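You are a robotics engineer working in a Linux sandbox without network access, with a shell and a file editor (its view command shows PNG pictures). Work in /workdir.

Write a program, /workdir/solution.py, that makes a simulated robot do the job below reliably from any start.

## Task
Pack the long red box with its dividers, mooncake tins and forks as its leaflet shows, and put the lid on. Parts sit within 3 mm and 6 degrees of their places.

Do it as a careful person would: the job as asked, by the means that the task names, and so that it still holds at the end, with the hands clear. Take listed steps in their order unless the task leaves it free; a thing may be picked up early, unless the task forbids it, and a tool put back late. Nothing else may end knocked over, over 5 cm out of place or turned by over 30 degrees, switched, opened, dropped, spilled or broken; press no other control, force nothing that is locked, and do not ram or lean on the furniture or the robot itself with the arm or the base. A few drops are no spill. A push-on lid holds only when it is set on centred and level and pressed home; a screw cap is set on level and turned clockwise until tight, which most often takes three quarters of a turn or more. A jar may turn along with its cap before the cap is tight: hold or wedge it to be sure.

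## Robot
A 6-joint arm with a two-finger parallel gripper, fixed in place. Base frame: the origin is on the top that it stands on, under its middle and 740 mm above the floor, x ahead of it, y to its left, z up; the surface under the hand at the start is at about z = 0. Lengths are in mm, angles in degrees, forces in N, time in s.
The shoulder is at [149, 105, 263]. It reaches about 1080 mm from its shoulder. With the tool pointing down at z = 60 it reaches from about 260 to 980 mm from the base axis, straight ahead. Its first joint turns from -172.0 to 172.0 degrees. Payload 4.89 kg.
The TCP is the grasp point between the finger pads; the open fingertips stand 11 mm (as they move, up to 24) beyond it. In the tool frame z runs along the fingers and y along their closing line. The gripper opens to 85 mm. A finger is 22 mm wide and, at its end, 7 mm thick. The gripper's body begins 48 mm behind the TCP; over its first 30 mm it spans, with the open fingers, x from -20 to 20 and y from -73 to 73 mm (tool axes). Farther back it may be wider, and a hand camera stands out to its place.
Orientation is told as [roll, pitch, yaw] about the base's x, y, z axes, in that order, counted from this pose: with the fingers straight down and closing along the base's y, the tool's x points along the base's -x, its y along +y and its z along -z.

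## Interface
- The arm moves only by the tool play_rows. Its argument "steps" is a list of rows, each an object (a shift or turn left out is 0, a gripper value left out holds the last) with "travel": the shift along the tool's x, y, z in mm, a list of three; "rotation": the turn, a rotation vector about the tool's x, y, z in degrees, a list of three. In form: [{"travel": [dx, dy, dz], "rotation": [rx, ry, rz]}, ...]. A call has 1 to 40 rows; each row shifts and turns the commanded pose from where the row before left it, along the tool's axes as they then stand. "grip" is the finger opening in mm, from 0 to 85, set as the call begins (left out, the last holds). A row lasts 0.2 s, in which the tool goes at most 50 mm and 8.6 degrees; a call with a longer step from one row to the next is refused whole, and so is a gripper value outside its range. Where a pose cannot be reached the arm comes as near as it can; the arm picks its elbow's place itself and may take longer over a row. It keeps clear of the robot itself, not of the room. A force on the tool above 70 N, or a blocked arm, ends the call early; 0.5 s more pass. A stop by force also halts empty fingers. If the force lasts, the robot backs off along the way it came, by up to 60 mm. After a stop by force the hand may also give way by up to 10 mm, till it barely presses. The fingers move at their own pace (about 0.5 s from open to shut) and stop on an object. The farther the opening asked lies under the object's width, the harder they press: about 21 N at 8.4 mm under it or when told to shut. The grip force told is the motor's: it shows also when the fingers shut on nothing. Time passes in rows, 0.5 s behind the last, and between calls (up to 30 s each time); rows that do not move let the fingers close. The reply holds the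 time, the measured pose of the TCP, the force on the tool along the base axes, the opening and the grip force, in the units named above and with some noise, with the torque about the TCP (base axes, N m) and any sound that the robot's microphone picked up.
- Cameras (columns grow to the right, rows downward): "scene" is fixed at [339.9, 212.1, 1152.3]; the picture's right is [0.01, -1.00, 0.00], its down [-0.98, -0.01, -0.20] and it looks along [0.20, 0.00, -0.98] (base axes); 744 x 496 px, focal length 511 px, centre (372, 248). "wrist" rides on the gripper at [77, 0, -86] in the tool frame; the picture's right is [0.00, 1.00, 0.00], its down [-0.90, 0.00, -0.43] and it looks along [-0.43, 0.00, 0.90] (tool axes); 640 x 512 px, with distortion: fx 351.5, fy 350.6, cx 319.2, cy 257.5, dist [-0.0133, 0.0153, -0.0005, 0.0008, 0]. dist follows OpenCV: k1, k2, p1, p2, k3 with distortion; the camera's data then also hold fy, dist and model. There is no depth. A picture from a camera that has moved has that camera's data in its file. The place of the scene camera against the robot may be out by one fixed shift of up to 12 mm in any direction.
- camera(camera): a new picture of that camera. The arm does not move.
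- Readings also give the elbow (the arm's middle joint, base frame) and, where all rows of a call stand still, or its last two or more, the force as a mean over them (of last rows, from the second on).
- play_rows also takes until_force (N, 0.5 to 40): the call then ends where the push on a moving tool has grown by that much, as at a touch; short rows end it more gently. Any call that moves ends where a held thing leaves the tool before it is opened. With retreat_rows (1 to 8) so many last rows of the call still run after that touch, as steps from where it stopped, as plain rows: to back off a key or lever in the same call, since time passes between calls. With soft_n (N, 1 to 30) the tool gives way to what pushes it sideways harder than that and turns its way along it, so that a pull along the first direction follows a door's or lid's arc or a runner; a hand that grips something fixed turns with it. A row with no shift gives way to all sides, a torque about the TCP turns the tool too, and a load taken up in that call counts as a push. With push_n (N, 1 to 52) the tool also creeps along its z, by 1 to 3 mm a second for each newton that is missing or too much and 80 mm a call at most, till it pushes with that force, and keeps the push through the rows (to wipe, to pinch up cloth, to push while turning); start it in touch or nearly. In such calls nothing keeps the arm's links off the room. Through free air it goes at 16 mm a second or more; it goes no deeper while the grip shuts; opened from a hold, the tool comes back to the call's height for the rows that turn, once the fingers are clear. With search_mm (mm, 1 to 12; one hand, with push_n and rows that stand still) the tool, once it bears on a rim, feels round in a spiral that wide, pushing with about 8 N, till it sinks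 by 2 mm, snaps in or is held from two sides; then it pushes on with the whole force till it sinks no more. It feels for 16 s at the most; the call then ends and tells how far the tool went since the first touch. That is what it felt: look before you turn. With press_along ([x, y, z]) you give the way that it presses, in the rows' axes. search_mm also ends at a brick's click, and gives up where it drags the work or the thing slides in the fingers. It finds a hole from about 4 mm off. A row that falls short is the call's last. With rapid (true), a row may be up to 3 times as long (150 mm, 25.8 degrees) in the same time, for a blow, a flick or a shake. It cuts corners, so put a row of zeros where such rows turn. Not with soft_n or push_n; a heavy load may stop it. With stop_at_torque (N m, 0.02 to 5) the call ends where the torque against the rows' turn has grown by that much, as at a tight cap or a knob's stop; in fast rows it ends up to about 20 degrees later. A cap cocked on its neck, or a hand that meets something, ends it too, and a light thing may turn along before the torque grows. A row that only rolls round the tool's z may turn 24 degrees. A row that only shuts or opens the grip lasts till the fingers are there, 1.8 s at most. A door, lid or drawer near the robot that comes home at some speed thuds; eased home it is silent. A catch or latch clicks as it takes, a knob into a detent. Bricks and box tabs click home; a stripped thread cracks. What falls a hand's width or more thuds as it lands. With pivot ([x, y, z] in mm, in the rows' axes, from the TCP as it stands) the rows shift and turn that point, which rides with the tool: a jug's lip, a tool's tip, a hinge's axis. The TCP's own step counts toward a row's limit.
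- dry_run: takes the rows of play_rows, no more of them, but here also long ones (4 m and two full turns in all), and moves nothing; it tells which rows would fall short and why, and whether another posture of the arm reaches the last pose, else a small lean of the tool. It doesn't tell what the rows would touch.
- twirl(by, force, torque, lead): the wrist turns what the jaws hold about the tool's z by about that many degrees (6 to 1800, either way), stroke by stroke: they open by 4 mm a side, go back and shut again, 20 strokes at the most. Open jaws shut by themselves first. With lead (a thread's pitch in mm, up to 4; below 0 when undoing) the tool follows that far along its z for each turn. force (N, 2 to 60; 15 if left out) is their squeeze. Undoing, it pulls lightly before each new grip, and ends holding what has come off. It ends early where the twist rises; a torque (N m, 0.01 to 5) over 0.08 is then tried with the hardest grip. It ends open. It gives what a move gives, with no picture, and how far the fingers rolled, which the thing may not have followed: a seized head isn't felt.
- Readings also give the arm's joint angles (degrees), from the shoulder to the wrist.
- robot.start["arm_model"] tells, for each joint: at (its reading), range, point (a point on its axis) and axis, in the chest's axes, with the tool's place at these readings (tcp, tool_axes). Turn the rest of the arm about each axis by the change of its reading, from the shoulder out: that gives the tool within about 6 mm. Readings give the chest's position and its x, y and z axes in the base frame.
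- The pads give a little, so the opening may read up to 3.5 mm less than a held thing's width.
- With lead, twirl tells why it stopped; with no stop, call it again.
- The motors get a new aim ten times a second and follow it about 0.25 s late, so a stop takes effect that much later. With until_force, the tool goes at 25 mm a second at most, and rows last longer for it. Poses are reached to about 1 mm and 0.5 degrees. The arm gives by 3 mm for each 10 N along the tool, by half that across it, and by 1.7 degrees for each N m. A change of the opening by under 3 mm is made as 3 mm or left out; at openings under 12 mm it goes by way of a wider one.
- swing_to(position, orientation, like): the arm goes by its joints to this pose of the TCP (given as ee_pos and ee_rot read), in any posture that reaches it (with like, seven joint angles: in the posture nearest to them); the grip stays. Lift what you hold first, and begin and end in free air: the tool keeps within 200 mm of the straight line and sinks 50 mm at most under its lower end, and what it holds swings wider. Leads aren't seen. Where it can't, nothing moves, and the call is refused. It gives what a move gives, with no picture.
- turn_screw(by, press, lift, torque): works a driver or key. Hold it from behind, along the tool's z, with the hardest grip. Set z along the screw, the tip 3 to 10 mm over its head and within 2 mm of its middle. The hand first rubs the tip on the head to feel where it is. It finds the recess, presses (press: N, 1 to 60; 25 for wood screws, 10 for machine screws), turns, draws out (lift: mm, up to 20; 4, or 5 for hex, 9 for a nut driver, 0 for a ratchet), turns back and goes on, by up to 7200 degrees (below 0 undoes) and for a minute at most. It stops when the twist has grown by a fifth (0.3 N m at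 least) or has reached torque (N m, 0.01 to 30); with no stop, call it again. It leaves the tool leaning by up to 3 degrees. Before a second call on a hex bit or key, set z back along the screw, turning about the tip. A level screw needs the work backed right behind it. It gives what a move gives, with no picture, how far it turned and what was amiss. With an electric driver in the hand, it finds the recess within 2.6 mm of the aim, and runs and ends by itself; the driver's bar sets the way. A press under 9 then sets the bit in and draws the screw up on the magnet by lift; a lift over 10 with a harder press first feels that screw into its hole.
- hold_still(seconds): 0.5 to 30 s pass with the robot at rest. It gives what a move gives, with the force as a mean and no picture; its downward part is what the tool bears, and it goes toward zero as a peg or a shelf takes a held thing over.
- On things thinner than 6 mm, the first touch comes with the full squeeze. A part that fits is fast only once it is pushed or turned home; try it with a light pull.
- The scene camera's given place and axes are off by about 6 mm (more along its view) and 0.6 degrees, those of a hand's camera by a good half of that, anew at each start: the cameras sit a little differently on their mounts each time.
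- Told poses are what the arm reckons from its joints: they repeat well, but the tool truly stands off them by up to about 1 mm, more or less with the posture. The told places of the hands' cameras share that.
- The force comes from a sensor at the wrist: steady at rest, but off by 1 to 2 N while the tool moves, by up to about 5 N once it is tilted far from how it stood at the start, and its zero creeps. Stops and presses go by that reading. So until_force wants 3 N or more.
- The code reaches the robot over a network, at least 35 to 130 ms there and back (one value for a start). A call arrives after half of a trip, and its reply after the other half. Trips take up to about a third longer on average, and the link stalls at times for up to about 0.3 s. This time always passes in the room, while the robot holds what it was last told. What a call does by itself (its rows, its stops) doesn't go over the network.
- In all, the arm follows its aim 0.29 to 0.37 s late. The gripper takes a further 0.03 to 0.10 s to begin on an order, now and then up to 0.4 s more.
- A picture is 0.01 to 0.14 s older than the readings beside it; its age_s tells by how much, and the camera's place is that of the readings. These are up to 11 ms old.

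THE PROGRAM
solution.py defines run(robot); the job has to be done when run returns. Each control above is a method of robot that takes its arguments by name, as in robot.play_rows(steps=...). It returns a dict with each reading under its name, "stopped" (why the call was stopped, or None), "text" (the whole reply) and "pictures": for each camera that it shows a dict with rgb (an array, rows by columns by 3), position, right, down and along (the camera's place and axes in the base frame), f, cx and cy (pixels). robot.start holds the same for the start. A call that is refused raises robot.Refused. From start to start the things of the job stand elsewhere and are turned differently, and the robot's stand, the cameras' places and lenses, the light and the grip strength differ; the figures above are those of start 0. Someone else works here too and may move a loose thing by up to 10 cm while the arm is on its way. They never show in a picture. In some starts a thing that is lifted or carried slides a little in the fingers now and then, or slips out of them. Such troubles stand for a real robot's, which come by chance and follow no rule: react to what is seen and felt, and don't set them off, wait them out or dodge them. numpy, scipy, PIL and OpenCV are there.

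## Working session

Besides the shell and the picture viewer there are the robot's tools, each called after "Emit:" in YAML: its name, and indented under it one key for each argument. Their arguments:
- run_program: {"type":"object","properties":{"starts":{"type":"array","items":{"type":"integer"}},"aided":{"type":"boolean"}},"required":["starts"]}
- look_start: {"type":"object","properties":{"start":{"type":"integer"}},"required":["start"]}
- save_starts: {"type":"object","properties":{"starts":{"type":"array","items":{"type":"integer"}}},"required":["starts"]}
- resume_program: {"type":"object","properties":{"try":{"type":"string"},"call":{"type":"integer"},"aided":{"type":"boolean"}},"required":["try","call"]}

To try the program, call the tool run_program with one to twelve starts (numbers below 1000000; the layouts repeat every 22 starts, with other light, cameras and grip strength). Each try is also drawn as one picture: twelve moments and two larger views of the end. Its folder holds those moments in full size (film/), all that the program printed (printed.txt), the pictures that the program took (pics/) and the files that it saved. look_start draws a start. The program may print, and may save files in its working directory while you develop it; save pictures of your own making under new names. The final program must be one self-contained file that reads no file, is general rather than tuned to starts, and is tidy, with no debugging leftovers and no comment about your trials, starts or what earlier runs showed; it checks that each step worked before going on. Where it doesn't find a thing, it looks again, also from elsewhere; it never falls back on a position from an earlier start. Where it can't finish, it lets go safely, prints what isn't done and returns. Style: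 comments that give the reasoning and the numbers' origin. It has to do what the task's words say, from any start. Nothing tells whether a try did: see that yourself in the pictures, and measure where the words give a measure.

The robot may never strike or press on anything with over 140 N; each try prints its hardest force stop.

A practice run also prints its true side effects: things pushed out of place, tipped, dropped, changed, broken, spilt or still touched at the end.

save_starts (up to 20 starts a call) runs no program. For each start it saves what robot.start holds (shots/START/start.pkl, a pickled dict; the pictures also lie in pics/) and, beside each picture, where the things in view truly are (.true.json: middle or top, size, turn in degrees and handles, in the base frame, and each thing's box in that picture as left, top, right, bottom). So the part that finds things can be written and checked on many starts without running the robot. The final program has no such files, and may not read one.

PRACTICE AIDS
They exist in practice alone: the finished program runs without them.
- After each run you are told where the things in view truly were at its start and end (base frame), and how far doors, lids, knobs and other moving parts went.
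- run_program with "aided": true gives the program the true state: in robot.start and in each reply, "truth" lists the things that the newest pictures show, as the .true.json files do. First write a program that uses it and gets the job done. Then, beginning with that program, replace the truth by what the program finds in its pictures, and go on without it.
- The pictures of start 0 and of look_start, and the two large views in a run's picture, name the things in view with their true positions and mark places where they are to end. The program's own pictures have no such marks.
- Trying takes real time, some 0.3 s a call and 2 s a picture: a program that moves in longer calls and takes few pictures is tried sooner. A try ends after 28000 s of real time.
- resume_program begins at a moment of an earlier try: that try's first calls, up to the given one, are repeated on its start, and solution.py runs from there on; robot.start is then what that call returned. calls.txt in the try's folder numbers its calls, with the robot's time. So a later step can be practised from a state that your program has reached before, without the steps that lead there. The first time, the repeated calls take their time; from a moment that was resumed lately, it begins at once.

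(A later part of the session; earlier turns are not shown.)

```bash
cd /workdir/dev && cat p2_vision.py
```

```text
# --------------------------------------------------------------------------
# Pictures
# --------------------------------------------------------------------------

# The table's wood, which is the background of every thing.
WOOD = np.float32([190, 158, 115])


def twist(step):
    """The pose for a small shift (mm) and turn (rotation vector, degrees)."""
    result = pose(*step[:3])
    result[:3, :3] = Rotation.from_rotvec(step[3:], degrees=True).as_matrix()
    return result


def blur(image, sigma):
    return cv2.GaussianBlur(image, (0, 0), sigma)


def hues(rgb):
    """Shares of red and blue, which shadows hardly change, and a little of the brightness."""
    total = rgb.sum(-1) + 30
    return np.stack([(rgb[..., 0] + 10) / total, 2 * (rgb[..., 2] + 10) / total,
                     0.12 * np.log(total)], -1)


def is_blocked(eye, points, low, high):
    """Which lines of sight through the points cross a block, and which do so before the point."""
    with np.errstate(divide='ignore', invalid='ignore'):
        a, b = (low - eye) / (points - eye), (high - eye) / (points - eye)
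    enter, leave = np.minimum(a, b).max(-1), np.maximum(a, b).min(-1)
    return enter < leave, (enter < leave) & (enter < 1) & (leave > 0)


class View:
    """A picture without lens distortion.  Its fourth channel is 1 where the room is seen."""

    def __init__(self, picture, mount=np.eye(4)):
        self.told = pose(*picture['position'])
        axes = np.column_stack([picture['right'], picture['down'], picture['along']])
        self.told[:3, :3] = Rotation.from_matrix(axes).as_matrix()
        self.camera = self.told @ mount
        self.focal = picture['f']
        self.lens = np.array([[self.focal, 0, picture['cx']],
                              [0, picture.get('fy', self.focal), picture['cy']], [0, 0, 1]])
        rgb = picture['rgb'].astype(np.float32)
        maps = cv2.initUndistortRectifyMap(self.lens, np.array(picture.get('dist', [0.0] * 5)), None,
                                           self.lens, rgb.shape[1::-1], cv2.CV_32FC1)
        self.image = cv2.remap(np.dstack([rgb, np.ones_like(rgb[..., 0])]), *maps, cv2.INTER_CUBIC)
        np.clip(self.image, 0, 255, out=self.image)

    @property
    def eye(self):
        return self.camera[:3, 3]

    def pixels(self, points):
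        local = apply(inv(self.camera), points) @ self.lens.T
        return (local[..., :2] / np.maximum(local[..., 2:], 1)).astype(np.float32)

    def pixel_size(self, points):
        return norm(points - self.eye, axis=-1) / self.focal

    def hide(self, points, margin=3):
        """Masks what a convex thing covers."""
        mask = np.zeros(self.image.shape[:2], np.uint8)
        hull = cv2.convexHull(np.round(self.pixels(points)).astype(np.int32))
        cv2.fillConvexPoly(mask, hull, 1)
        cv2.polylines(mask, [hull], True, 1, 2 * margin)
        self.image[..., 3] *= 1 - mask

    def hide_hand(self, tool, opening):
        """Masks the fingers and the palm; their outlines are traced in wrist pictures."""
        half, tip = opening / 2, fingertip(opening)
        pad = [(11, half, tip), (11, half + 7, tip), (11, half, tip - 38), (11, half + 14, tip - 22),
               (11, half + 20, tip - 42)]
        links = [(19, half + 2, tip - 42), (19, half + 34, tip - 42), (19, 5, -66), (19, 75, -80)]
        for side in (-1, 1):
            for outline in (pad, links):
                self.hide(apply(tool, [(x * face, y * side, z)
                                       for x, y, z in outline for face in (-1, 1)]))
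        self.hide(apply(tool, list(itertools.product((-30, 32), (-40, 40), (-64, -80)))))

    def at(self, points):
        """Colours at a table of points, and whether they are seen."""
        values = cv2.remap(self.image, self.pixels(points), None, cv2.INTER_LINEAR)
        return values[..., :3], values[..., 3] > 0.95

    def plan(self, frame, count, step):
        """The frame's xy plane as seen from above: (2 * count + 1) samples each way."""
        finer = int(np.clip(np.ceil(step / self.pixel_size(frame[:3, 3])), 1, 4))
        size = 2 * np.array(count) + 1
        first = -np.array(count) * step - step * (1 - 1 / finer) / 2
        grid = [[step / finer, 0, first[0]], [0, step / finer, first[1]], [0, 0, 1]]
        warp = self.lens @ (inv(self.camera) @ frame)[:3, [0, 1, 3]] @ grid
        values = cv2.warpPerspective(self.image, warp, tuple(size * finer),
                                     flags=cv2.INTER_LINEAR | cv2.WARP_INVERSE_MAP)
        values = cv2.resize(values, tuple(size), interpolation=cv2.INTER_AREA)
        return values[..., :3], values[..., 3] > 0.95


# --------------------------------------------------------------------------
# What the things look like.  All sizes are measured in rectified close-ups.
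# --------------------------------------------------------------------------

def strokes(text, x=0.0):
    """Polylines from 'x,y x,y ...; x,y ...', moved along x."""
    return [np.array([pair.split(',') for pair in part.split()], float) + [x, 0]
            for part in text.split(';')]


def scallops(radius, x=0.0):
    """The mooncake outline of twelve arcs; radius is that of their tips."""
    angle = np.radians(np.arange(0, 360.1, 2.5))
    length = radius * (0.9 + 0.1 * np.abs(np.cos(6 * angle)))
    return np.column_stack([x + length * np.cos(angle), length * np.sin(angle)])


def rectangle(x, y):
    return np.array([(x, y), (-x, y), (-x, -y), (x, -y), (x, y)], float)


def relief(image, seen, fine, coarse):
    """Local contrast alone, so that glare and shadow drop out; the widths are in samples."""
    mask = np.float32(seen)

    def mean(values, width):
        return blur(values * mask, width) / np.maximum(blur(mask, width), 1e-3)

    band = mean(image, fine) - mean(image, coarse)
    # Less than 2 % of the ink's contrast is noise.
    return mask * band / np.sqrt(mean(band ** 2, 2 * coarse) + 0.02 ** 2)


class Pattern:
    """A template for searching a level plane; features turns a plan view into its like."""

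    def __init__(self, template, features, level, step):
        self.template, self.features, self.level, self.step = template, features, level, step

    def spot(self, view, frame, radius, yaws, most=1):
        """The likeliest places round the frame, as (likeness, frame), the best first."""
        shape = self.template.shape[1::-1]
        corner = np.array(shape) // 2
        count = int(radius / self.step + norm(corner))
        plan = self.features(*view.plan(frame @ pose(z=self.level), (count, count), self.step))
        hits = []
        for yaw in yaws:
            turned = cv2.warpAffine(plan, cv2.getRotationMatrix2D((count, count), yaw, 1),
                                    plan.shape[:2], borderMode=cv2.BORDER_REPLICATE)
            # Likeness is 1 for the same pattern at the same contrast, so faint ones don't count.
            spread = (cv2.blur(turned ** 2, shape) - cv2.blur(turned, shape) ** 2
                      + self.template.var((0, 1)))[corner[1]:-corner[1], corner[0]:-corner[0]]
            likeness = (cv2.matchTemplate(turned, self.template, cv2.TM_CCOEFF)
                        * 2 / (np.atleast_3d(spread).sum(2) * np.prod(shape)))
            x, y = np.meshgrid(*[np.arange(c - count, count - c + 1) * self.step for c in corner])
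            likeness[np.hypot(x, y) > radius] = -1
            for _ in range(most):
                _, best, _, (column, row) = cv2.minMaxLoc(likeness)
                cv2.circle(likeness, (column, row), int(corner[1]), -1, -1)
                hits.append((best, frame @ pose(yaw=yaw) @ pose(x[row, column], y[row, column])))
        kept = []
        for hit in sorted(hits, key=lambda hit: -hit[0]):
            if len(kept) < most and not any(
                    (np.abs(inv(other) @ hit[1])[:2, 3] < corner * self.step).all() for _, other in kept):
                kept.append(hit)
        return kept


class Kind:
    """A kind of thing: its size and colour, and how it is searched for."""

    is_round = False

    def __init__(self, name, size, colour):
        self.name, self.size, self.colour = name, np.array(size, float), np.float32(colour)

    def __str__(self):
        return self.name

    def places(self, step, margin):
        """A grid in the thing's xy plane, out to a margin round it."""
        count = np.ceil((self.size[:2] / 2 + margin) / step)
        return np.dstack(np.meshgrid(*[np.arange(-n, n + 1) * step for n in count]))

    def covers(self, places, margin=0.0):
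        if self.is_round:
            return norm(places[..., :2], axis=-1) < self.size[0] / 2 + margin
        return (np.abs(places[..., :2]) < self.size[:2] / 2 + margin).all(-1)

    def spot(self, view, centre, radius, most):
        """Candidates within a radius of the centre and on its level, as (likeness, frame)."""
        return self.pattern.spot(view, pose(*centre), radius, self.yaws, most)

    def corners(self):
        if self.is_round:
            angle = np.radians(np.arange(0, 360, 30))
            outline = np.column_stack([np.cos(angle), np.sin(angle)]) * self.size[:2] / 2
        else:
            outline = rectangle(*self.size[:2] / 2)[:4]
        return np.array([(x, y, z) for x, y in outline for z in (0, self.size[2])])

    def solid(self, frame):
        return Solid(frame, self.size, self.is_round)


class Printed(Kind):
    """A thing that is measured by the print on its top."""

    GOOD = 0.65             # correlation with the print; other things stay under 0.55
    yaws = range(0, 360, 6)
    turns = [turn + nudge for turn in (0, 180) for nudge in range(-9, 10, 3)]

    def __init__(self, name, size, colour, ink, lines, detail, bare=0):
        """lines holds (width, polylines); detail is the step at which the print is sampled;
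        bare is the radius of a middle part that is left out."""
        super().__init__(name, size, colour)
        self.contrast, self.lines, self.detail = np.float32(ink) - self.colour, lines, detail
        places = self.places(detail, 0)
        self.print = self.inked(places)
        self.face = self.covers(places, -1.2) & (norm(places, axis=-1) >= bare)
        self.points = np.dstack([places, np.full(self.face.shape, self.size[2])])
        places = self.places(2.5 * detail, -2)
        self.pattern = Pattern(relief(self.inked(places), self.covers(places), 1.2, 3),
                               lambda rgb, seen: relief(self.inkiness(rgb), seen, 0.8, 3),
                               self.size[2], 2.5 * detail)

    def inked(self, places):
        """How much ink each place bears; drawn eight times as fine, for true line widths."""
        step = (places[0, 1, 0] - places[0, 0, 0]) / 8
        canvas = np.zeros(np.array(places.shape[:2]) * 8, np.uint8)
        for width, polylines in self.lines:
            curves = [np.int32(np.round((curve - places[0, 0]) / step + 3.5)) for curve in polylines]
            cv2.polylines(canvas, curves, False, 1, max(1, round(width / step) - 1))
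        return cv2.resize(np.float32(canvas), places.shape[1::-1], interpolation=cv2.INTER_AREA)

    def inkiness(self, rgb):
        return rgb @ self.contrast / (self.contrast @ self.contrast)

    def evidence(self, view, frame, reach, screens=()):
        """Compares the picture with the print, both blurred to match the reach (pixels)."""
        top = frame @ pose(z=self.size[2])
        rgb, seen = view.plan(top, np.array(self.face.shape[::-1]) // 2, self.detail)
        seen &= self.face
        if seen.sum() < 0.15 * self.face.sum():
            return NO_EVIDENCE
        pixel = view.pixel_size(top[:3, 3]) / self.detail
        sigma = max(0.4 * reach * pixel, 0.7)
        found = relief(self.inkiness(rgb), seen, sigma, sigma + 5)
        wanted = relief(blur(self.print, pixel), seen, sigma, sigma + 5)
        seen = cv2.erode(np.uint8(seen), None) > 0
        slope = np.dstack(np.gradient((found + wanted) / 2, self.detail)[::-1])[seen]
        points, found, wanted = self.points[seen], found[seen], wanted[seen]
        # A point that rises moves across the plan view, away from the camera.
        ray = points - apply(inv(frame), view.eye)
        normals = np.column_stack([slope, -(slope * ray[:, :2]).sum(1) / ray[:, 2]])
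        quality = found @ wanted / (norm(found) * norm(wanted) + 1e-6)
        # Blurred neighbours tell the same, so they share their weight.
        return points, normals / sigma, (wanted - found) / sigma, quality

    def measure(self, view, frame, radius=12):
        """The frame of a level thing near the guess, and the quality of the match."""
        frame = self.pattern.spot(view, frame, radius, self.turns)[0][1]
        return fit(self, [view], frame, reaches=(4, 3, 2, 2))[:2]


class Tin(Printed):
    GOOD = 0.8              # a tin gives 0.85 to 0.99, the ring of another kind up to 0.7
    is_round = True
    yaws = 0, 45, 90, 135
    turns = range(0, 360, 10)

    def __init__(self, name, colour, ink, lettering):
        super().__init__(f'{name} tin', (51, 51, 42), colour, ink,
                         [(2.1, [scallops(21.1)]), (1.6, strokes(lettering))], 0.5)

    def has_hue(self, view, frame):
        """Whether the ground inside the ring has about this tin's hue, which glare leaves as it is."""
        ground = np.pad(scallops(16.5), ((0, 0), (0, 1)), constant_values=self.size[2])
        tint = np.median(view.at(apply(frame, [ground]))[0][0], 0)
        return tint.std() > 3 and np.corrcoef(tint, self.colour)[0, 1] > 0.5

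    def spot(self, view, centre, radius, most):
        return [(likeness, frame) for likeness, frame in super().spot(view, centre, radius, 12)
                if likeness > 0.25 and self.has_hue(view, frame)][:most]

    def measure(self, view, frame, radius=12):
        """The ring fits every 30 degrees and every kind of tin, so the lettering decides."""
        frame = super().measure(view, frame, radius)[0]
        rivals = [(tin, frame @ pose(yaw=turn))
                  for tin in TINS if tin.has_hue(view, frame) for turn in range(0, 360, 30)]
        tin, frame = max(rivals, key=lambda rival: rival[0].evidence(view, rival[1], 1)[3],
                         default=(None, frame))
        return fit(self, [view], frame, reaches=(2, 2))[:2] if tin is self else (frame, 0.0)


class Plain(Kind):
    """A thing that is measured by the outline of its blocks."""

    GOOD = 0.55             # share of the outline that is found within a pixel

    def __init__(self, name, size, colour, channel, blocks=None):
        """channel weighs red, green and blue so that the thing outshines what is round it;
        blocks holds the lowest and the highest corner of each."""
        super().__init__(name, size, colour)
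        self.channel = np.float32(channel)
        self.blocks = np.array(blocks or [self.corners()[[4, 1]]], float)
        edges = []
        for number, (low, high) in enumerate(self.blocks):
            for axis, first, second in itertools.product(range(3), (-1, 1), (-1, 1)):
                along, a, b = np.roll(np.eye(3), -axis, 0) * [[1], [first], [second]]
                half = (high - low) / 2
                # Each sample is averaged along its edge and stays off the corners.
                span = min(1.5, half[axis] / 5)
                last = half[axis] - 3 * span
                for s in np.linspace(-last, last, max(5, int(last / 2))):
                    edges.append([(low + high) / 2 + half * (a + b) + s * along,
                                  along * span, a, b, [number] * 3])
        self.points, self.along, self.side_a, self.side_b, owner = np.array(edges).transpose(1, 0, 2)
        self.owner = owner[:, 0]

    def evidence(self, view, frame, reach, screens=()):
        """Looks for the outline within the reach (pixels); screens are solids that may hide it."""
        eye = apply(inv(frame), view.eye)
        ray = self.points - eye
        keep = (ray * self.side_a).sum(1) * (ray * self.side_b).sum(1) < 0
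        for number, (low, high) in enumerate(self.blocks):
            keep &= (self.owner == number) | ~is_blocked(eye, self.points, low - 0.7, high + 0.7)[0]
        for solid in screens:
            keep &= ~solid.hides(view.eye, apply(frame, self.points))
        if not keep.any():
            return NO_EVIDENCE
        points, along, ray = self.points[keep], self.along[keep], ray[keep]
        normals = np.cross(along, ray)
        outward = np.sign((normals * (self.side_a + self.side_b)[keep]).sum(1))
        normals *= (outward / norm(normals, axis=1))[:, None]
        pixel = (norm(ray, axis=1) / view.focal)[:, None]
        offsets = np.arange(-reach - 2.5, reach + 2.6, 0.25)
        across = points[:, None] + (normals * pixel)[:, None] * offsets[:, None]
        samples = [view.at(apply(frame, across + k * along[:, None])) for k in (-1, -0.5, 0, 0.5, 1)]
        profile = np.mean([rgb @ self.channel for rgb, _ in samples], 0)
        seen = np.all([visible for _, visible in samples], 0)
        fall = -4 * gaussian_filter1d(profile, 3, order=1)
        fall[~minimum_filter1d(seen, 21) | (np.abs(offsets) > reach)] = 0
        # Of two edges the nearer counts for more.
        peak = (fall * (1 - 0.5 * (offsets / reach) ** 2)).argmax(1)
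        rows = np.arange(len(peak))
        for _ in range(3):
            peak = np.clip(peak, 1, len(offsets) - 2)
            peak += np.argmax([fall[rows, peak + k] for k in (-1, 0, 1)], 0) - 1
        peak = np.clip(peak, 1, len(offsets) - 2)
        a, b, c = (fall[rows, peak + k] for k in (-1, 0, 1))
        offset = offsets[peak] + np.clip((a - c) / (a - 2 * b + c - 1e-6) / 8, -0.25, 0.25)
        # Wood grain and noise make slopes of up to 4 grey levels a pixel.
        good = (b > 5) & (a > 0) & (c > 0)
        found, shown = good & (np.abs(offset) < 1), seen[:, len(offsets) // 2]
        quality = found.sum() / max(shown.sum(), 20)
        # The long sides also match a thing that has slid along them; its ends don't.
        ends = minimum_filter1d(seen, 21)[:, len(offsets) // 2] & (np.abs(normals[:, 0]) > 0.6)
        if ends.sum() > 2:
            quality = min(quality, found[ends].mean() + 0.25)
        return points[good], (normals / pixel)[good], offset[good], quality

    def measure(self, view, frame):
        """The frame of a level thing near the guess, and the quality of the match."""
        frame, quality, error = fit(self, [view], frame)
        # Edges that all run one way leave the place open.
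        return frame, quality if error[:2].max() < 0.6 else 0.0


class Box(Plain):
    yaws = range(0, 180, 6)

    def __init__(self):
        # In this channel the rim is as bright as the inner walls, so only its outer edge shows.
        super().__init__('box', (302, 145, 34), (115, 45, 45), (0.4, -1, 0.3),
                         [[(-151, -72.3, 0), (151, 72.3, 12)], [(-146.1, -67.1, 12), (146.1, 67.1, 34)]])
        portrait = np.where(self.covers(self.places(5, 12))[..., None], self.colour, WOOD)
        self.pattern = Pattern(hues(portrait),
                               lambda rgb, seen: hues(np.where(seen[..., None], rgb, WOOD)), 22, 5)


def gold_lines(kind, lines, level, step):
    """A pattern of dividers; lines holds the middle (x, y) and the length of each."""
    places = kind.places(step, 14)
    drawn = np.float32(sum((np.abs(places - (x, y)) < (length / 2, 3)).all(-1) for x, y, length in lines))
    return Pattern(relief(drawn, np.ones_like(drawn), 1.2, 4),
                   lambda rgb, seen: relief((rgb[..., 1] - rgb[..., 2]) / 400, seen, 0.8, 4), level, step)


class Divider(Plain):
    yaws = range(0, 180, 2)

    def __init__(self, name, length):
        super().__init__(name, (length, 3, 26), (200, 155, 60), (0, 1, -1))
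        self.pattern = gold_lines(self, [(0, 0, length)], 20, 2)


class Holder(Plain):
    """The tray that the dividers stand in; it is known by them."""

    GOOD = 0.62
    yaws = range(0, 360, 3)

    def __init__(self, slots):
        self.slots = [(kind, pose(x, y, 5)) for kind, x, y in slots]
        super().__init__('divider holder', (300, 112, 13), (195, 185, 168), LONG.channel,
                         [apply(slot, kind.blocks[0]).clip((-np.inf, -np.inf, 13)) for kind, slot in self.slots])
        self.pattern = gold_lines(self, [(x, y, kind.size[0]) for kind, x, y in slots], 23, 4)


# Points on a thing, a direction for each, how far it has to move that way, and the match's quality.
NO_EVIDENCE = np.zeros((0, 3)), np.zeros((0, 3)), np.zeros(0), 0.0

PALE_GOLD = (245, 215, 115)
RED = Tin('red', (200, 35, 30), PALE_GOLD,
          '-11.9,5.4 -1.9,5.4; -10.3,2.6 -3.5,2.6 -3.5,-1.2 -10.3,-1.2 -10.3,2.6; -9.1,-2.2 -8.3,-5.2;'
          '-4.5,-2.2 -5.7,-5.2; -12.5,-6 -1.5,-6; 1.9,5.4 3.7,4; 1.3,1.6 3.1,0.2; 1.5,-6 3.9,-2.2;'
          '8.3,6 8.3,-1.4; 6.1,3.6 4.9,-0.4; 10.5,3.8 12.3,0.2; 11.9,-0.4 9.3,-4.2 4.9,-6.6')
GOLD = Tin('gold', (215, 160, 50), (130, 30, 15),
           '-11.4,5.5 -2,5.5; -7.2,5.5 -8.8,-5.9; -10.8,0.3 -3.6,0.3 -3.6,-5.9; -12.2,-5.9 -1,-5.9;'
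           '4.8,6.3 1.4,0.7; 3.2,2.9 3.2,-6.5; 6.6,3.1 11.8,3.1; 5.6,-4.3 12.8,-4.3')
GREEN = Tin('green', (45, 120, 70), PALE_GOLD,
            '-2.1,6.1 -10.3,4.9; -12.1,3.1 -1.5,3.1; -6.9,5.3 -6.9,-0.7; -12.3,-0.9 -6.9,3.1 -1.3,-0.9;'
            '-9.7,-1.5 -3.9,-1.5 -3.9,-6.7 -9.7,-6.7 -9.7,-1.5; -9.7,-4.1 -3.9,-4.1; 6.9,6.3 6.9,-6.5;'
            '1.5,0.3 12.5,0.3; 3.1,4.7 4.9,2.3; 10.9,4.7 8.9,2.3; 1.7,-5.1 6.9,0 12.3,-5.1')
BLUE = Tin('blue', (40, 75, 140), PALE_GOLD,
           '-11.3,4 -3.9,4; -7.3,6.4 -7.3,1.6; -12.5,1.4 -1.5,1.4; -2.7,5.8 -6.9,1 -12.5,-2.8;'
           '-8.3,-0.6 -8.3,-5.8 -2.3,-6 -2.1,-4.4; -3.5,-1.2 -8.3,-3.2; 1.3,3.4 12.3,3.4;'
           '1.9,-0.4 7.1,-0.4; 4.5,-0.4 4.5,-4.6; 1.3,-5.4 7.5,-3.8; 10.3,6 11.9,4.6;'
           '7.9,6.2 8.7,-0.6 10.5,-4.6 12.1,-6.2 12.5,-4')
TINS = RED, GOLD, GREEN, BLUE

CARTON = Printed('fork carton', (122, 24, 38), (235, 220, 185), (170, 60, 50), [
    (0.8, [rectangle(58.4, 9.5)]),
    (1.6, strokes(
        '-32.8,2.3 -34.5,3.8 -38,3.8 -40,1.5 -40,-1.5 -38,-3.8 -34.5,-3.8 -32.8,-2.3;'
        '-31,-3.7 -27.7,3.7 -24.4,-3.7; -30,-1.4 -25.4,-1.4;'
        '-21.2,3.7 -21.2,-3.7; -16.2,3.7 -21,-1; -19,0.5 -15.7,-3.7;'
        '-7.1,3.6 -12.4,3.6 -12.4,-3.6 -6.9,-3.6; -12.4,0 -7.5,0;'
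        '4.3,3.6 -0.8,3.6 -0.8,-3.7; -0.8,-0.3 4.1,-0.3;'
        '8.6,3.7 11.6,3.7 13.6,1.5 13.6,-1.5 11.6,-3.7 8.6,-3.7 6.6,-1.5 6.6,1.5 8.6,3.7;'
        '16.6,-3.7 16.6,3.6 21,3.6 22.2,1.5 21,-0.4 16.6,-0.4; 20.2,-0.4 22.3,-3.7;'
        '25.4,3.7 25.4,-3.7; 30.4,3.7 25.6,-1; 27.6,0.5 30.9,-3.7;'
        '39.8,2.4 38.5,3.8 35.5,3.8 34.4,2 35.5,0.6 39,-0.4 40.2,-2 39,-3.8 35.5,-3.8 34,-2.4'))], 0.5)

LID = Printed('lid', (302, 145, 40), (200, 40, 35), PALE_GOLD, [
    (1.6, [rectangle(143.4, 64.5)]),
    (4.8, [scallops(41.6, -99.2), scallops(41.6, 99.2)]),
    (69.4, strokes('0,0 0,0')),
    (3.8, strokes('-10.8,-14.4 -6.6,-6.9 -6.3,12.9 8.1,12.9 8.1,-12.9 4.8,-13.8; -6.3,4.5 8.1,4.5;'
                  '-6.3,-3.9 8.1,-3.9', -99.2)
     + strokes('-7.5,14.7 -12.6,4.2; -9.6,8.7 -3,8.7 -5.1,4.5; -8.4,3.6 -8.4,-12 -3,-7.8;'
               '0.6,14.1 2.7,9; 10.5,14.1 8.1,9; -1.5,6.3 13.2,6.3; -2.7,-1.8 14.1,-1.8;'
               '2.7,6.3 2.4,-6.9 -0.9,-14.4; 9.3,6.3 9.3,-14.1', 99.2))], 1.0, bare=28)

BOX = Box()
FLOOR = 6                   # height of the box's floor
PARTITION = 112.8           # x of the wall between the box's main bay and its fork bay
LONG, SHORT = Divider('long divider', 254), Divider('short divider', 128)
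HOLDER = Holder([(LONG, 0, 42), (SHORT, -75, 7), (SHORT, 75, 7), (SHORT, 75, -28)])
# The levels at which things stand in the box and in the holder.
SEATS = {BOX: {**dict.fromkeys((*TINS, CARTON, LONG, SHORT), FLOOR), LID: 12},
         HOLDER: {**dict.fromkeys(TINS, 13), CARTON: 9, LONG: 5, SHORT: 5}}


# --------------------------------------------------------------------------
# Finding and measuring
# --------------------------------------------------------------------------

def levers(points, normals):
    """How far each point moves along its normal for a shift (mm) and turn (degrees)."""
    return np.hstack([normals, np.radians(np.cross(points, normals))])


def solve(rows, offsets, spread, drift, reach):
    """Least squares that lets outliers go, held near the first guess by its spread.

    Returns the step and its covariance.  Inliers lie within 0.4 pixels.
    """
    stiffness = np.diag((0.4 / np.array(spread, float)) ** 2)
    weights = np.ones(len(offsets))
    for width in np.geomspace(reach, max(0.5, reach / 8), 5):
        system = rows.T @ (rows * weights[:, None]) + stiffness
        step = np.linalg.solve(system, rows.T @ (weights * offsets) - stiffness @ drift)
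        weights = 1 / (1 + ((offsets - rows @ step) / width) ** 2) ** 2
    return step, 0.4 ** 2 * inv(system)


# Spreads of x, y, z, roll, pitch and yaw round a first guess.
FIXED = 1e-3
STANDING = 20, 20, FIXED, FIXED, FIXED, 10      # it stands on a known level
RESTING = 10, 10, 5, 5, 5, 10                   # it may also have caught on something


def fit(kind, views, frame, spread=STANDING, reaches=(12, 8, 5, 3, 2, 2), screens=(), pivot=None):
    """Moves the frame till the thing matches the views.

    Returns it with the quality of the match, and with the standard deviations
    that are left.  The spread is about the pivot, or about the thing's middle.
    """
    pivot = kind.size * [0, 0, 0.5] if pivot is None else np.array(pivot)
    drift = np.zeros(6)
    for reach in reaches:
        points, normals, offsets, quality = zip(*[kind.evidence(view, frame, reach, screens)
                                                  for view in views])
        step, covariance = solve(levers(np.vstack(points) - pivot, np.vstack(normals)),
                                 np.concatenate(offsets), spread, drift, reach)
        frame = frame @ pose(*pivot) @ twist(step) @ pose(*-pivot)
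        drift += step
    return frame, np.mean(quality), np.sqrt(np.diag(covariance))


def calibrate(views, box):
    """The wrist camera's true pose against the told one, and the box's frame.

    The box is seen from several sides, and only the right mounting makes the
    views agree.  The mounting is off by some 4 mm and 0.4 degrees.
    """
    mount, drift = np.eye(4), np.zeros(12)
    for reach in (14, 10, 6, 3, 2, 2):
        rows, offsets, quality = [], [], []
        for view in views:
            view.camera = view.told @ mount
            points, normals, offset, share = BOX.evidence(view, box, reach)
            seen = inv(view.camera) @ box
            rows.append(np.hstack([levers(points, normals),
                                   -levers(apply(seen, points), normals @ seen[:3, :3].T)]))
            offsets.append(offset)
            quality.append(share)
        step, _ = solve(np.vstack(rows), np.concatenate(offsets), STANDING + (4, 4, 4, 0.4, 0.4, 0.4),
                        drift, reach)
        box, mount, drift = box @ twist(step[:6]), mount @ twist(step[6:]), drift + step
    for view in views:
        view.camera = view.told @ mount
    return mount, box, min(quality)


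def partition_shown(view, box):
    """How clearly the light top edge of the fork bay's partition shows at the box's +x end."""
    x, y = np.meshgrid(PARTITION + np.array([-4, 0, 4]), np.arange(-55, 56, 5))
    rgb, seen = view.at(apply(box, np.dstack([x, y, np.full(x.shape, BOX.size[2])])))
    ridge = rgb[:, 1, 0] - rgb[:, ::2, 0].max(1)
    return np.median(np.where(seen.all(1), ridge, 0))


def stereo(views):
    """Points of the room that neighbouring views agree on, found by sweeping through depth."""
    def grain(view):
        light = np.log(view.image[..., :3].sum(2) + 40)
        # A hidden pixel gets a value that matches nothing.
        return np.where(cv2.erode(view.image[..., 3], np.ones((7, 7))) > 0.95,
                        blur(light, 0.8) - blur(light, 3), 9).astype(np.float32)

    first, own = views[0], grain(views[0])
    others = [(inv(view.camera) @ first.camera, grain(view)) for view in views[1:]]
    # Inverse depths from 1100 mm to 170 mm, one pixel of shift apart.
    step = 1 / (first.focal * max(norm(seen[:3, 3]) for seen, _ in others))
    nearness = np.arange(1 / 1100, 1 / 170, step)
    costs = np.zeros((len(nearness), *own.shape), np.float32)
    for cost, near in zip(costs, nearness):
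        for seen, other in others:
            warp = first.lens @ (seen[:3, :3] + np.outer(seen[:3, 3], [0, 0, near])) @ inv(first.lens)
            moved = cv2.warpPerspective(other, warp, own.shape[::-1], borderValue=9,
                                        flags=cv2.INTER_LINEAR | cv2.WARP_INVERSE_MAP)
            cost += cv2.blur(np.abs(moved - own), (7, 7)) / len(others)
    texture = cv2.blur(np.abs(own), (7, 7))
    row, column = np.nonzero((texture > 0.012) & (texture < 0.4) & (np.abs(own) > 0.7 * texture))
    costs, index = costs[:, row, column], np.arange(len(row))
    best = np.clip(costs.argmin(0), 1, len(nearness) - 2)
    a, b, c = (costs[best + k, index] for k in (-1, 0, 1))
    costs[np.abs(np.arange(len(nearness))[:, None] - best) < 3] = 9
    # A match counts if it is close, and far better than at any other depth.
    sure = (b < 0.5 * texture[row, column]) & (b < 0.55 * costs.min(0)) & (np.maximum(a, c) < 0.5)
    near = nearness[best] + step * np.clip((a - c) / (2 * (np.maximum(a, c) - b) + 1e-9), -1, 1)
    rays = np.column_stack([column, row, np.ones(len(row))]) @ inv(first.lens).T
    return apply(first.camera, (rays / near[:, None])[sure])
```

```bash
cd /workdir/dev && cat p3_bench.py
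```

```text
# --------------------------------------------------------------------------
# What is where
# --------------------------------------------------------------------------

class Thing:
    def __init__(self, kind, frame):
        self.kind, self.frame = kind, frame
        self.in_hand = None         # its frame in the tool's, while it is held

    @property
    def position(self):
        return self.frame[:3, 3]

    def corners(self):
        return apply(self.frame, self.kind.corners())

    def solids(self):
        if self.kind is BOX:
            walls = ([(x, 0, 3, 134) for x in (-144.7, PARTITION, 144.7)]
                     + [(0, y, 292, 3) for y in (-65.7, 65.7)])
            return ([Solid(self.frame @ pose(x, y), (*size, 34)) for x, y, *size in walls]
                    + [Solid(self.frame, (302, 145, FLOOR))])
        knob = [Solid(self.frame, (28, 28, 64), True)] if self.kind is LID else []
        return [self.kind.solid(self.frame)] + knob


class Cloud:
    """Whatever else stands on the table (leaflets, posts, its raised edge), as points."""

    def __init__(self, points):
        self.tree = cKDTree(points)

    def distance(self, points):
        # The points are good to about 3 mm; far ones don't matter.
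        return np.minimum(self.tree.query(points, distance_upper_bound=120)[0], 120) - 3


class Bench:
    """Keeps track of the things, and looks for them."""

    # How many there are of each kind that is searched for; the dividers come with their holder.
    WANTED = {LID: 1, BOX: 1, HOLDER: 1, CARTON: 1, RED: 2, GOLD: 2, GREEN: 2, BLUE: 2}

    def __init__(self, robot):
        self.robot, self.arm = robot, Arm(robot)
        self.things, self.sightings, self.held = [], [], None
        self.points = np.zeros((0, 3))
        self.mount = np.eye(4)
        self.camera = inv(self.arm.tool) @ View(robot.start['pictures']['wrist']).told
        # The scene camera is aimed at the work.
        scene = View(robot.start['pictures']['scene'])
        self.middle = scene.eye - scene.camera[:3, 2] * scene.eye[2] / scene.camera[2, 2]
        self.start = self.arm.tool
        # Until the table has been surveyed, only the air from the starting height up counts as free.
        self.unknown = [Solid(pose(), (4000, 4000, self.start[2, 3] - 30))]

    def all(self, kind):
        return [thing for thing in self.things if thing.kind is kind]

    @property
    def box(self):
        return self.all(BOX)[0]

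    def solids(self, without=()):
        return ([solid for thing in self.things if thing is not self.held and thing not in without
                 for solid in thing.solids()] + self.unknown + [Cloud(self.points)])

    def screens(self, subject):
        """What may hide part of a thing's outline."""
        return [solid for thing in self.things
                if thing is not subject and norm(thing.position - subject.position) < 300
                for solid in thing.solids()]

    def load(self):
        """Points of the thing in the hand, in the tool frame."""
        if self.held is None:
            return None
        corners = apply(self.held.in_hand, self.held.kind.corners())
        if self.held.kind.is_round:
            return corners
        return np.vstack([np.linspace(corners[k], corners[(k + 2) % 8], 9) for k in range(8)])

    def travel(self, goal):
        self.arm.travel(goal, self.solids(), self.load())

    def strain(self, tools):
        """How awkward each tool pose is, on a scale where a degree of lean counts 1.

        A wall may stand right behind the table, so the hand should stay over the
        ground that the robot and the things found enclose.
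        """
        q = np.nan_to_num(self.arm.kin.joints(tools))
        now = np.nan_to_num(self.arm.kin.joints(self.arm.tool[None]))[0]
        ground = np.vstack([self.middle, self.start[:3, 3], self.arm.kin.origin, (0, 100, 0)]
                           + [thing.corners() for thing in self.things])
        sides = ConvexHull(ground[:, :2]).equations
        bulk = hand_spheres(85)[-8:]
        centres = bulk[:, :3] @ tools[:, :2, :3].transpose(0, 2, 1) + tools[:, None, :2, 3]
        beyond = ((centres @ sides[:, :2].T + sides[:, 2]).max(2) + bulk[:, 3]).max(1)
        return (np.degrees(np.arccos(np.clip(-tools[:, 2, 2], -1, 1)))
                + 0.02 * np.abs(q[:, 5] - now[5]) + 0.5 * np.maximum(np.abs(q[:, 2] - 86) - 64, 0)
                + 0.5 * np.maximum(beyond - 50, 0))

    # ----- looking

    def look(self, past_load=True):
        """A wrist picture with the hand masked, and the thing in it too unless that is the subject."""
        view = View(self.robot.camera(camera='wrist')['pictures']['wrist'], self.mount)
        view.hide_hand(self.arm.tool, self.arm.opening)
        if self.held is not None:
            self.held.frame = self.arm.tool @ self.held.in_hand
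            if past_load:
                view.hide(self.held.corners())
        return view

    def look_at(self, points, distance, avoid=(), yaw=None):
        """Takes the wrist camera to where it sees the points, and not from the places to avoid."""
        target = points.mean(0)
        # The fingers hide the picture's lower corners, so the aim lies 11 degrees above its middle.
        aim = apply(self.camera, distance * np.array([0, -0.19, 0.98]))
        turns = np.array(list(itertools.product(np.arange(0, 360, 15.0), range(-45, 46, 15))))
        tools = np.array([pose(*target, *turn) @ DOWN @ pose(*-aim) for turn in turns])
        cameras = tools @ self.camera
        seen = (points - cameras[:, None, :3, 3]) @ cameras[:, :3, :3]
        across, down = np.abs(seen[..., 0]) / seen[..., 2], seen[..., 1] / seen[..., 2]
        hidden = (across > 0.85) | (np.abs(down) > 0.68) | ((down > 0.12) & (across > 0.33))
        sight = (cameras[:, :3, 3] - target) / distance
        room = clearance(self.arm.kin, tools, 85, self.solids(), self.load())
        cost = (0.6 * self.strain(tools) + 0.4 * np.degrees(np.arccos(sight[:, 2].clip(-1, 1)))
                + 60 * hidden.mean(1) + np.maximum(40 - room, 0))
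        if yaw is not None:
            cost += 0.3 * np.abs(wrap(turns[:, 0] - yaw))
        for eye in avoid:
            # Glare is gone some 25 degrees away.
            cost += 120 * np.maximum(0.45 - norm(sight - (eye - target) / norm(eye - target), axis=1), 0)
        for best in np.argsort(cost)[:6]:
            if room[best] > 15 and self.arm.route(tools[best], self.solids(), self.load()) is not None:
                self.travel(tools[best])
                if self.held is None and self.arm.opening < 80:
                    self.arm.grip(85)
                return self.look()
        raise Trouble('there is no place to look from')

    def seated(self, kind, frame):
        """The frame on the level at which such a thing stands there."""
        levels = [SEATS[other.kind].get(kind, 0) for other in self.things
                  if other.kind in SEATS and other.kind.covers(apply(inv(other.frame), frame[:3, 3]))]
        return pose(*frame[:2, 3], max(levels, default=0), yaw_of(frame))

    def is_taken(self, kind, frame, thing=None):
        """Whether another thing of that kind is known there; the lid can pass for the box."""
        return any(other is not thing and other.kind.covers(apply(inv(other.frame), frame[:3, 3]), 5)
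                   for other in self.all(kind) + self.all(LID) * (kind is BOX))

    def detect(self, view, centre):
        """Enters the things that a view shows and that are still missing."""
        for kind in self.missing():
            for likeness, frame in kind.spot(view, (*centre[:2], 0), 420, 3):
                frame, quality = kind.measure(view, self.seated(kind, frame))
                if (quality < kind.GOOD or kind not in self.missing() or self.is_taken(kind, frame)
                        or kind is HOLDER and likeness < 0.42
                        or kind is BOX and max(partition_shown(view, frame @ pose(yaw=turn))
                                               for turn in (0, 180)) < 12):
                    continue
                self.things.append(Thing(kind, frame))
                self.sightings.append((self.things[-1], view))
                if kind is HOLDER:
                    self.things += [Thing(divider, frame @ slot) for divider, slot in HOLDER.slots]

    def missing(self):
        return [kind for kind, count in self.WANTED.items() if len(self.all(kind)) < count]

    def overview(self, target, distance=520, avoid=()):
        """Three pictures round a corner, for the things in view and for all that stands tall."""
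        views = [self.look_at(target + np.pad(rectangle(130, 130)[:4], ((0, 0), (0, 1))), distance, avoid)]
        here = self.arm.tool
        # Steps of 45 mm across the line of sight; of each two, the one with more room is taken.
        for axis in self.camera[:3, :2].T:
            steps = np.array([here @ pose(*axis * side) for side in (-45, 45)])
            room = np.minimum(clearance(self.arm.kin, steps, 85, self.solids()), 40)
            if room.max() > 0:
                self.travel(steps[(room - self.strain(steps)).argmax()])
                views.append(self.look())
        for view in views[::2]:
            self.detect(view, target)
        if len(views) == 3:
            self.add_points(stereo(views))
        return views[0]

    def add_points(self, points):
        """Keeps the points above the table that have company and aren't the robot's own."""
        points = points[(points[:, 2] > 30) & (points[:, 2] < self.start[2, 3])]
        points = points[np.min([solid.distance(points) for solid in FIXED_SOLIDS[1:]], 0) > 25]
        company = cKDTree(points).query_ball_point(points, 7, return_length=True)
        cells = np.round(points[company >= 10] / 4)
        self.points = np.unique(np.vstack([self.points, 4 * cells]), axis=0)
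        self.drop_points()

    def drop_points(self):
        """Drops specks, and the job's own things, which are kept track of one by one.

        Stereo puts points on an outline up to 30 mm too high.
        """
        for thing in self.things:
            ghost = Solid(thing.frame, thing.kind.size + (0, 0, 30), thing.kind.is_round)
            self.points = self.points[ghost.distance(self.points) > 14]
        tree = cKDTree(self.points)
        _, group = connected_components(tree.sparse_distance_matrix(tree, 9), directed=False)
        self.points = self.points[np.bincount(group)[group] >= 15]

    def hints(self):
        """Where the scene camera suggests that the missing things are, then places all round."""
        scene = View(self.robot.camera(camera='scene')['pictures']['scene'])
        hits = [(likeness, frame[:3, 3]) for kind in self.missing()
                for likeness, frame in kind.spot(scene, self.middle, 700, self.WANTED[kind])
                if likeness > 0.45 and not any(norm(thing.position - frame[:3, 3]) < 50
                                               for thing in self.all(kind))]
        return ([place for _, place in sorted(hits, key=lambda hit: -hit[0])]
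                + [thing.position for thing in self.all(HOLDER)]
                + [apply(pose(*self.middle, turn), (330, 0, 0)) for turn in (0, 180, 60, 240, 120, 300)])

    def search(self, visited):
        """Takes overviews until nothing is missing; a place is looked at from two sides at most."""
        for most in (1, 2):
            while self.missing():
                for place in self.hints():
                    earlier = [eye for there, eye in visited if norm(there - place) < 120]
                    if len(earlier) < most:
                        break
                else:
                    break
                try:
                    visited.append((place, self.overview(place, avoid=earlier).eye))
                except Trouble:
                    visited.append((place, place + (0, 0, 1)))
        if self.missing():
            raise Trouble('not found: ' + ', '.join(map(str, self.missing())))

    def survey(self):
        """Finds all things and obstacles, and calibrates the wrist camera on the box."""
        visited = [(self.middle, self.overview(self.middle).eye)]
        self.search(visited)
        # Obstacles matter wherever the hand will work.
        for thing in self.things:
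            if min(norm(place - thing.position) for place, _ in visited) > 230:
                visited.append((thing.position, self.overview(thing.position).eye))
        # The leaflet's top is out of such views, so the nearest tall thing gets one of its own.
        tall = self.points[self.points[:, 2] > 120]
        if len(tall):
            near = norm(tall - self.middle, axis=1)
            self.overview(np.append(tall[near < near.min() + 200, :2].mean(0), 150), 480)
        self.unknown = []
        self.drop_points()
        self.calibrate()
        for thing, view in self.sightings:
            view.camera = view.told @ self.mount
            if thing is not self.box:
                self.recognise(thing, view)

    def calibrate(self):
        box = self.box
        for _ in range(3):
            self.locate(box)
            yaw = yaw_of(box.frame)
            views = [self.look_at(apply(box.frame, BOX.corners() * 0.5 + (x, 0, 10)), distance, yaw=yaw + turn)
                     for x, distance, turn in ((-50, 220, 90), (50, 220, 90), (0, 300, 180),
                                               (50, 200, 270), (-50, 280, 270), (0, 190, 0))]
            self.mount, frame, quality = calibrate(views, box.frame)
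            if quality > Plain.GOOD:
                box.frame = max((frame, frame @ pose(yaw=180)),
                                key=lambda turned: sum(partition_shown(view, turned) for view in views))
                return
            self.mount = np.eye(4)
        raise Trouble('the views of the box do not agree')

    # ----- following the things

    def moved(self, thing, frame):
        """Enters a thing's new frame; what stands in it has gone along."""
        for other in self.things:
            inside = thing.kind.covers(apply(inv(thing.frame), other.position)) and other.position[2] > 3
            if thing.kind in (BOX, HOLDER) and inside and other not in (thing, self.held):
                other.frame = frame @ inv(thing.frame) @ other.frame
        thing.frame = frame

    def confirm(self, thing, view, spread=(4, 4, FIXED, FIXED, FIXED, 2)):
        """Measures a thing that should be where it was; tells whether it is."""
        frame, quality, _ = fit(thing.kind, [view], thing.frame, spread, (7, 4, 3, 2, 2), self.screens(thing))
        if quality > thing.kind.GOOD:
            self.moved(thing, frame)
        return quality > thing.kind.GOOD

    def recognise(self, thing, view):
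        """Measures a thing at or near its last place; someone may have moved it by up to 100 mm."""
        kind, old = thing.kind, self.seated(thing.kind, thing.frame)
        if isinstance(kind, Plain) and self.confirm(thing, view):
            return True

        def guesses():
            yield old
            yield from (frame for _, frame in kind.spot(view, old[:3, 3], 140, 3))

        for guess in guesses():
            frame, quality = kind.measure(view, self.seated(kind, guess))
            if quality > kind.GOOD and not self.is_taken(kind, frame, thing):
                if kind in (BOX, LONG, SHORT) and abs(yaw_of(inv(old) @ frame)) > 90:
                    frame = frame @ pose(yaw=180)
                self.moved(thing, frame)
                return True
        return False

    def locate(self, thing):
        """Looks at a thing from close by; failing that, from other sides and from farther off."""
        distance = 150 + 0.4 * thing.kind.size[0]
        eyes = []
        for farther in (0, 60, 150, 220):
            view = self.look_at(thing.corners(), distance + farther, eyes)
            if self.recognise(thing, view):
                return view
            eyes.append(view.eye)
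        raise Trouble(f'the {thing.kind} is not where it was')
```

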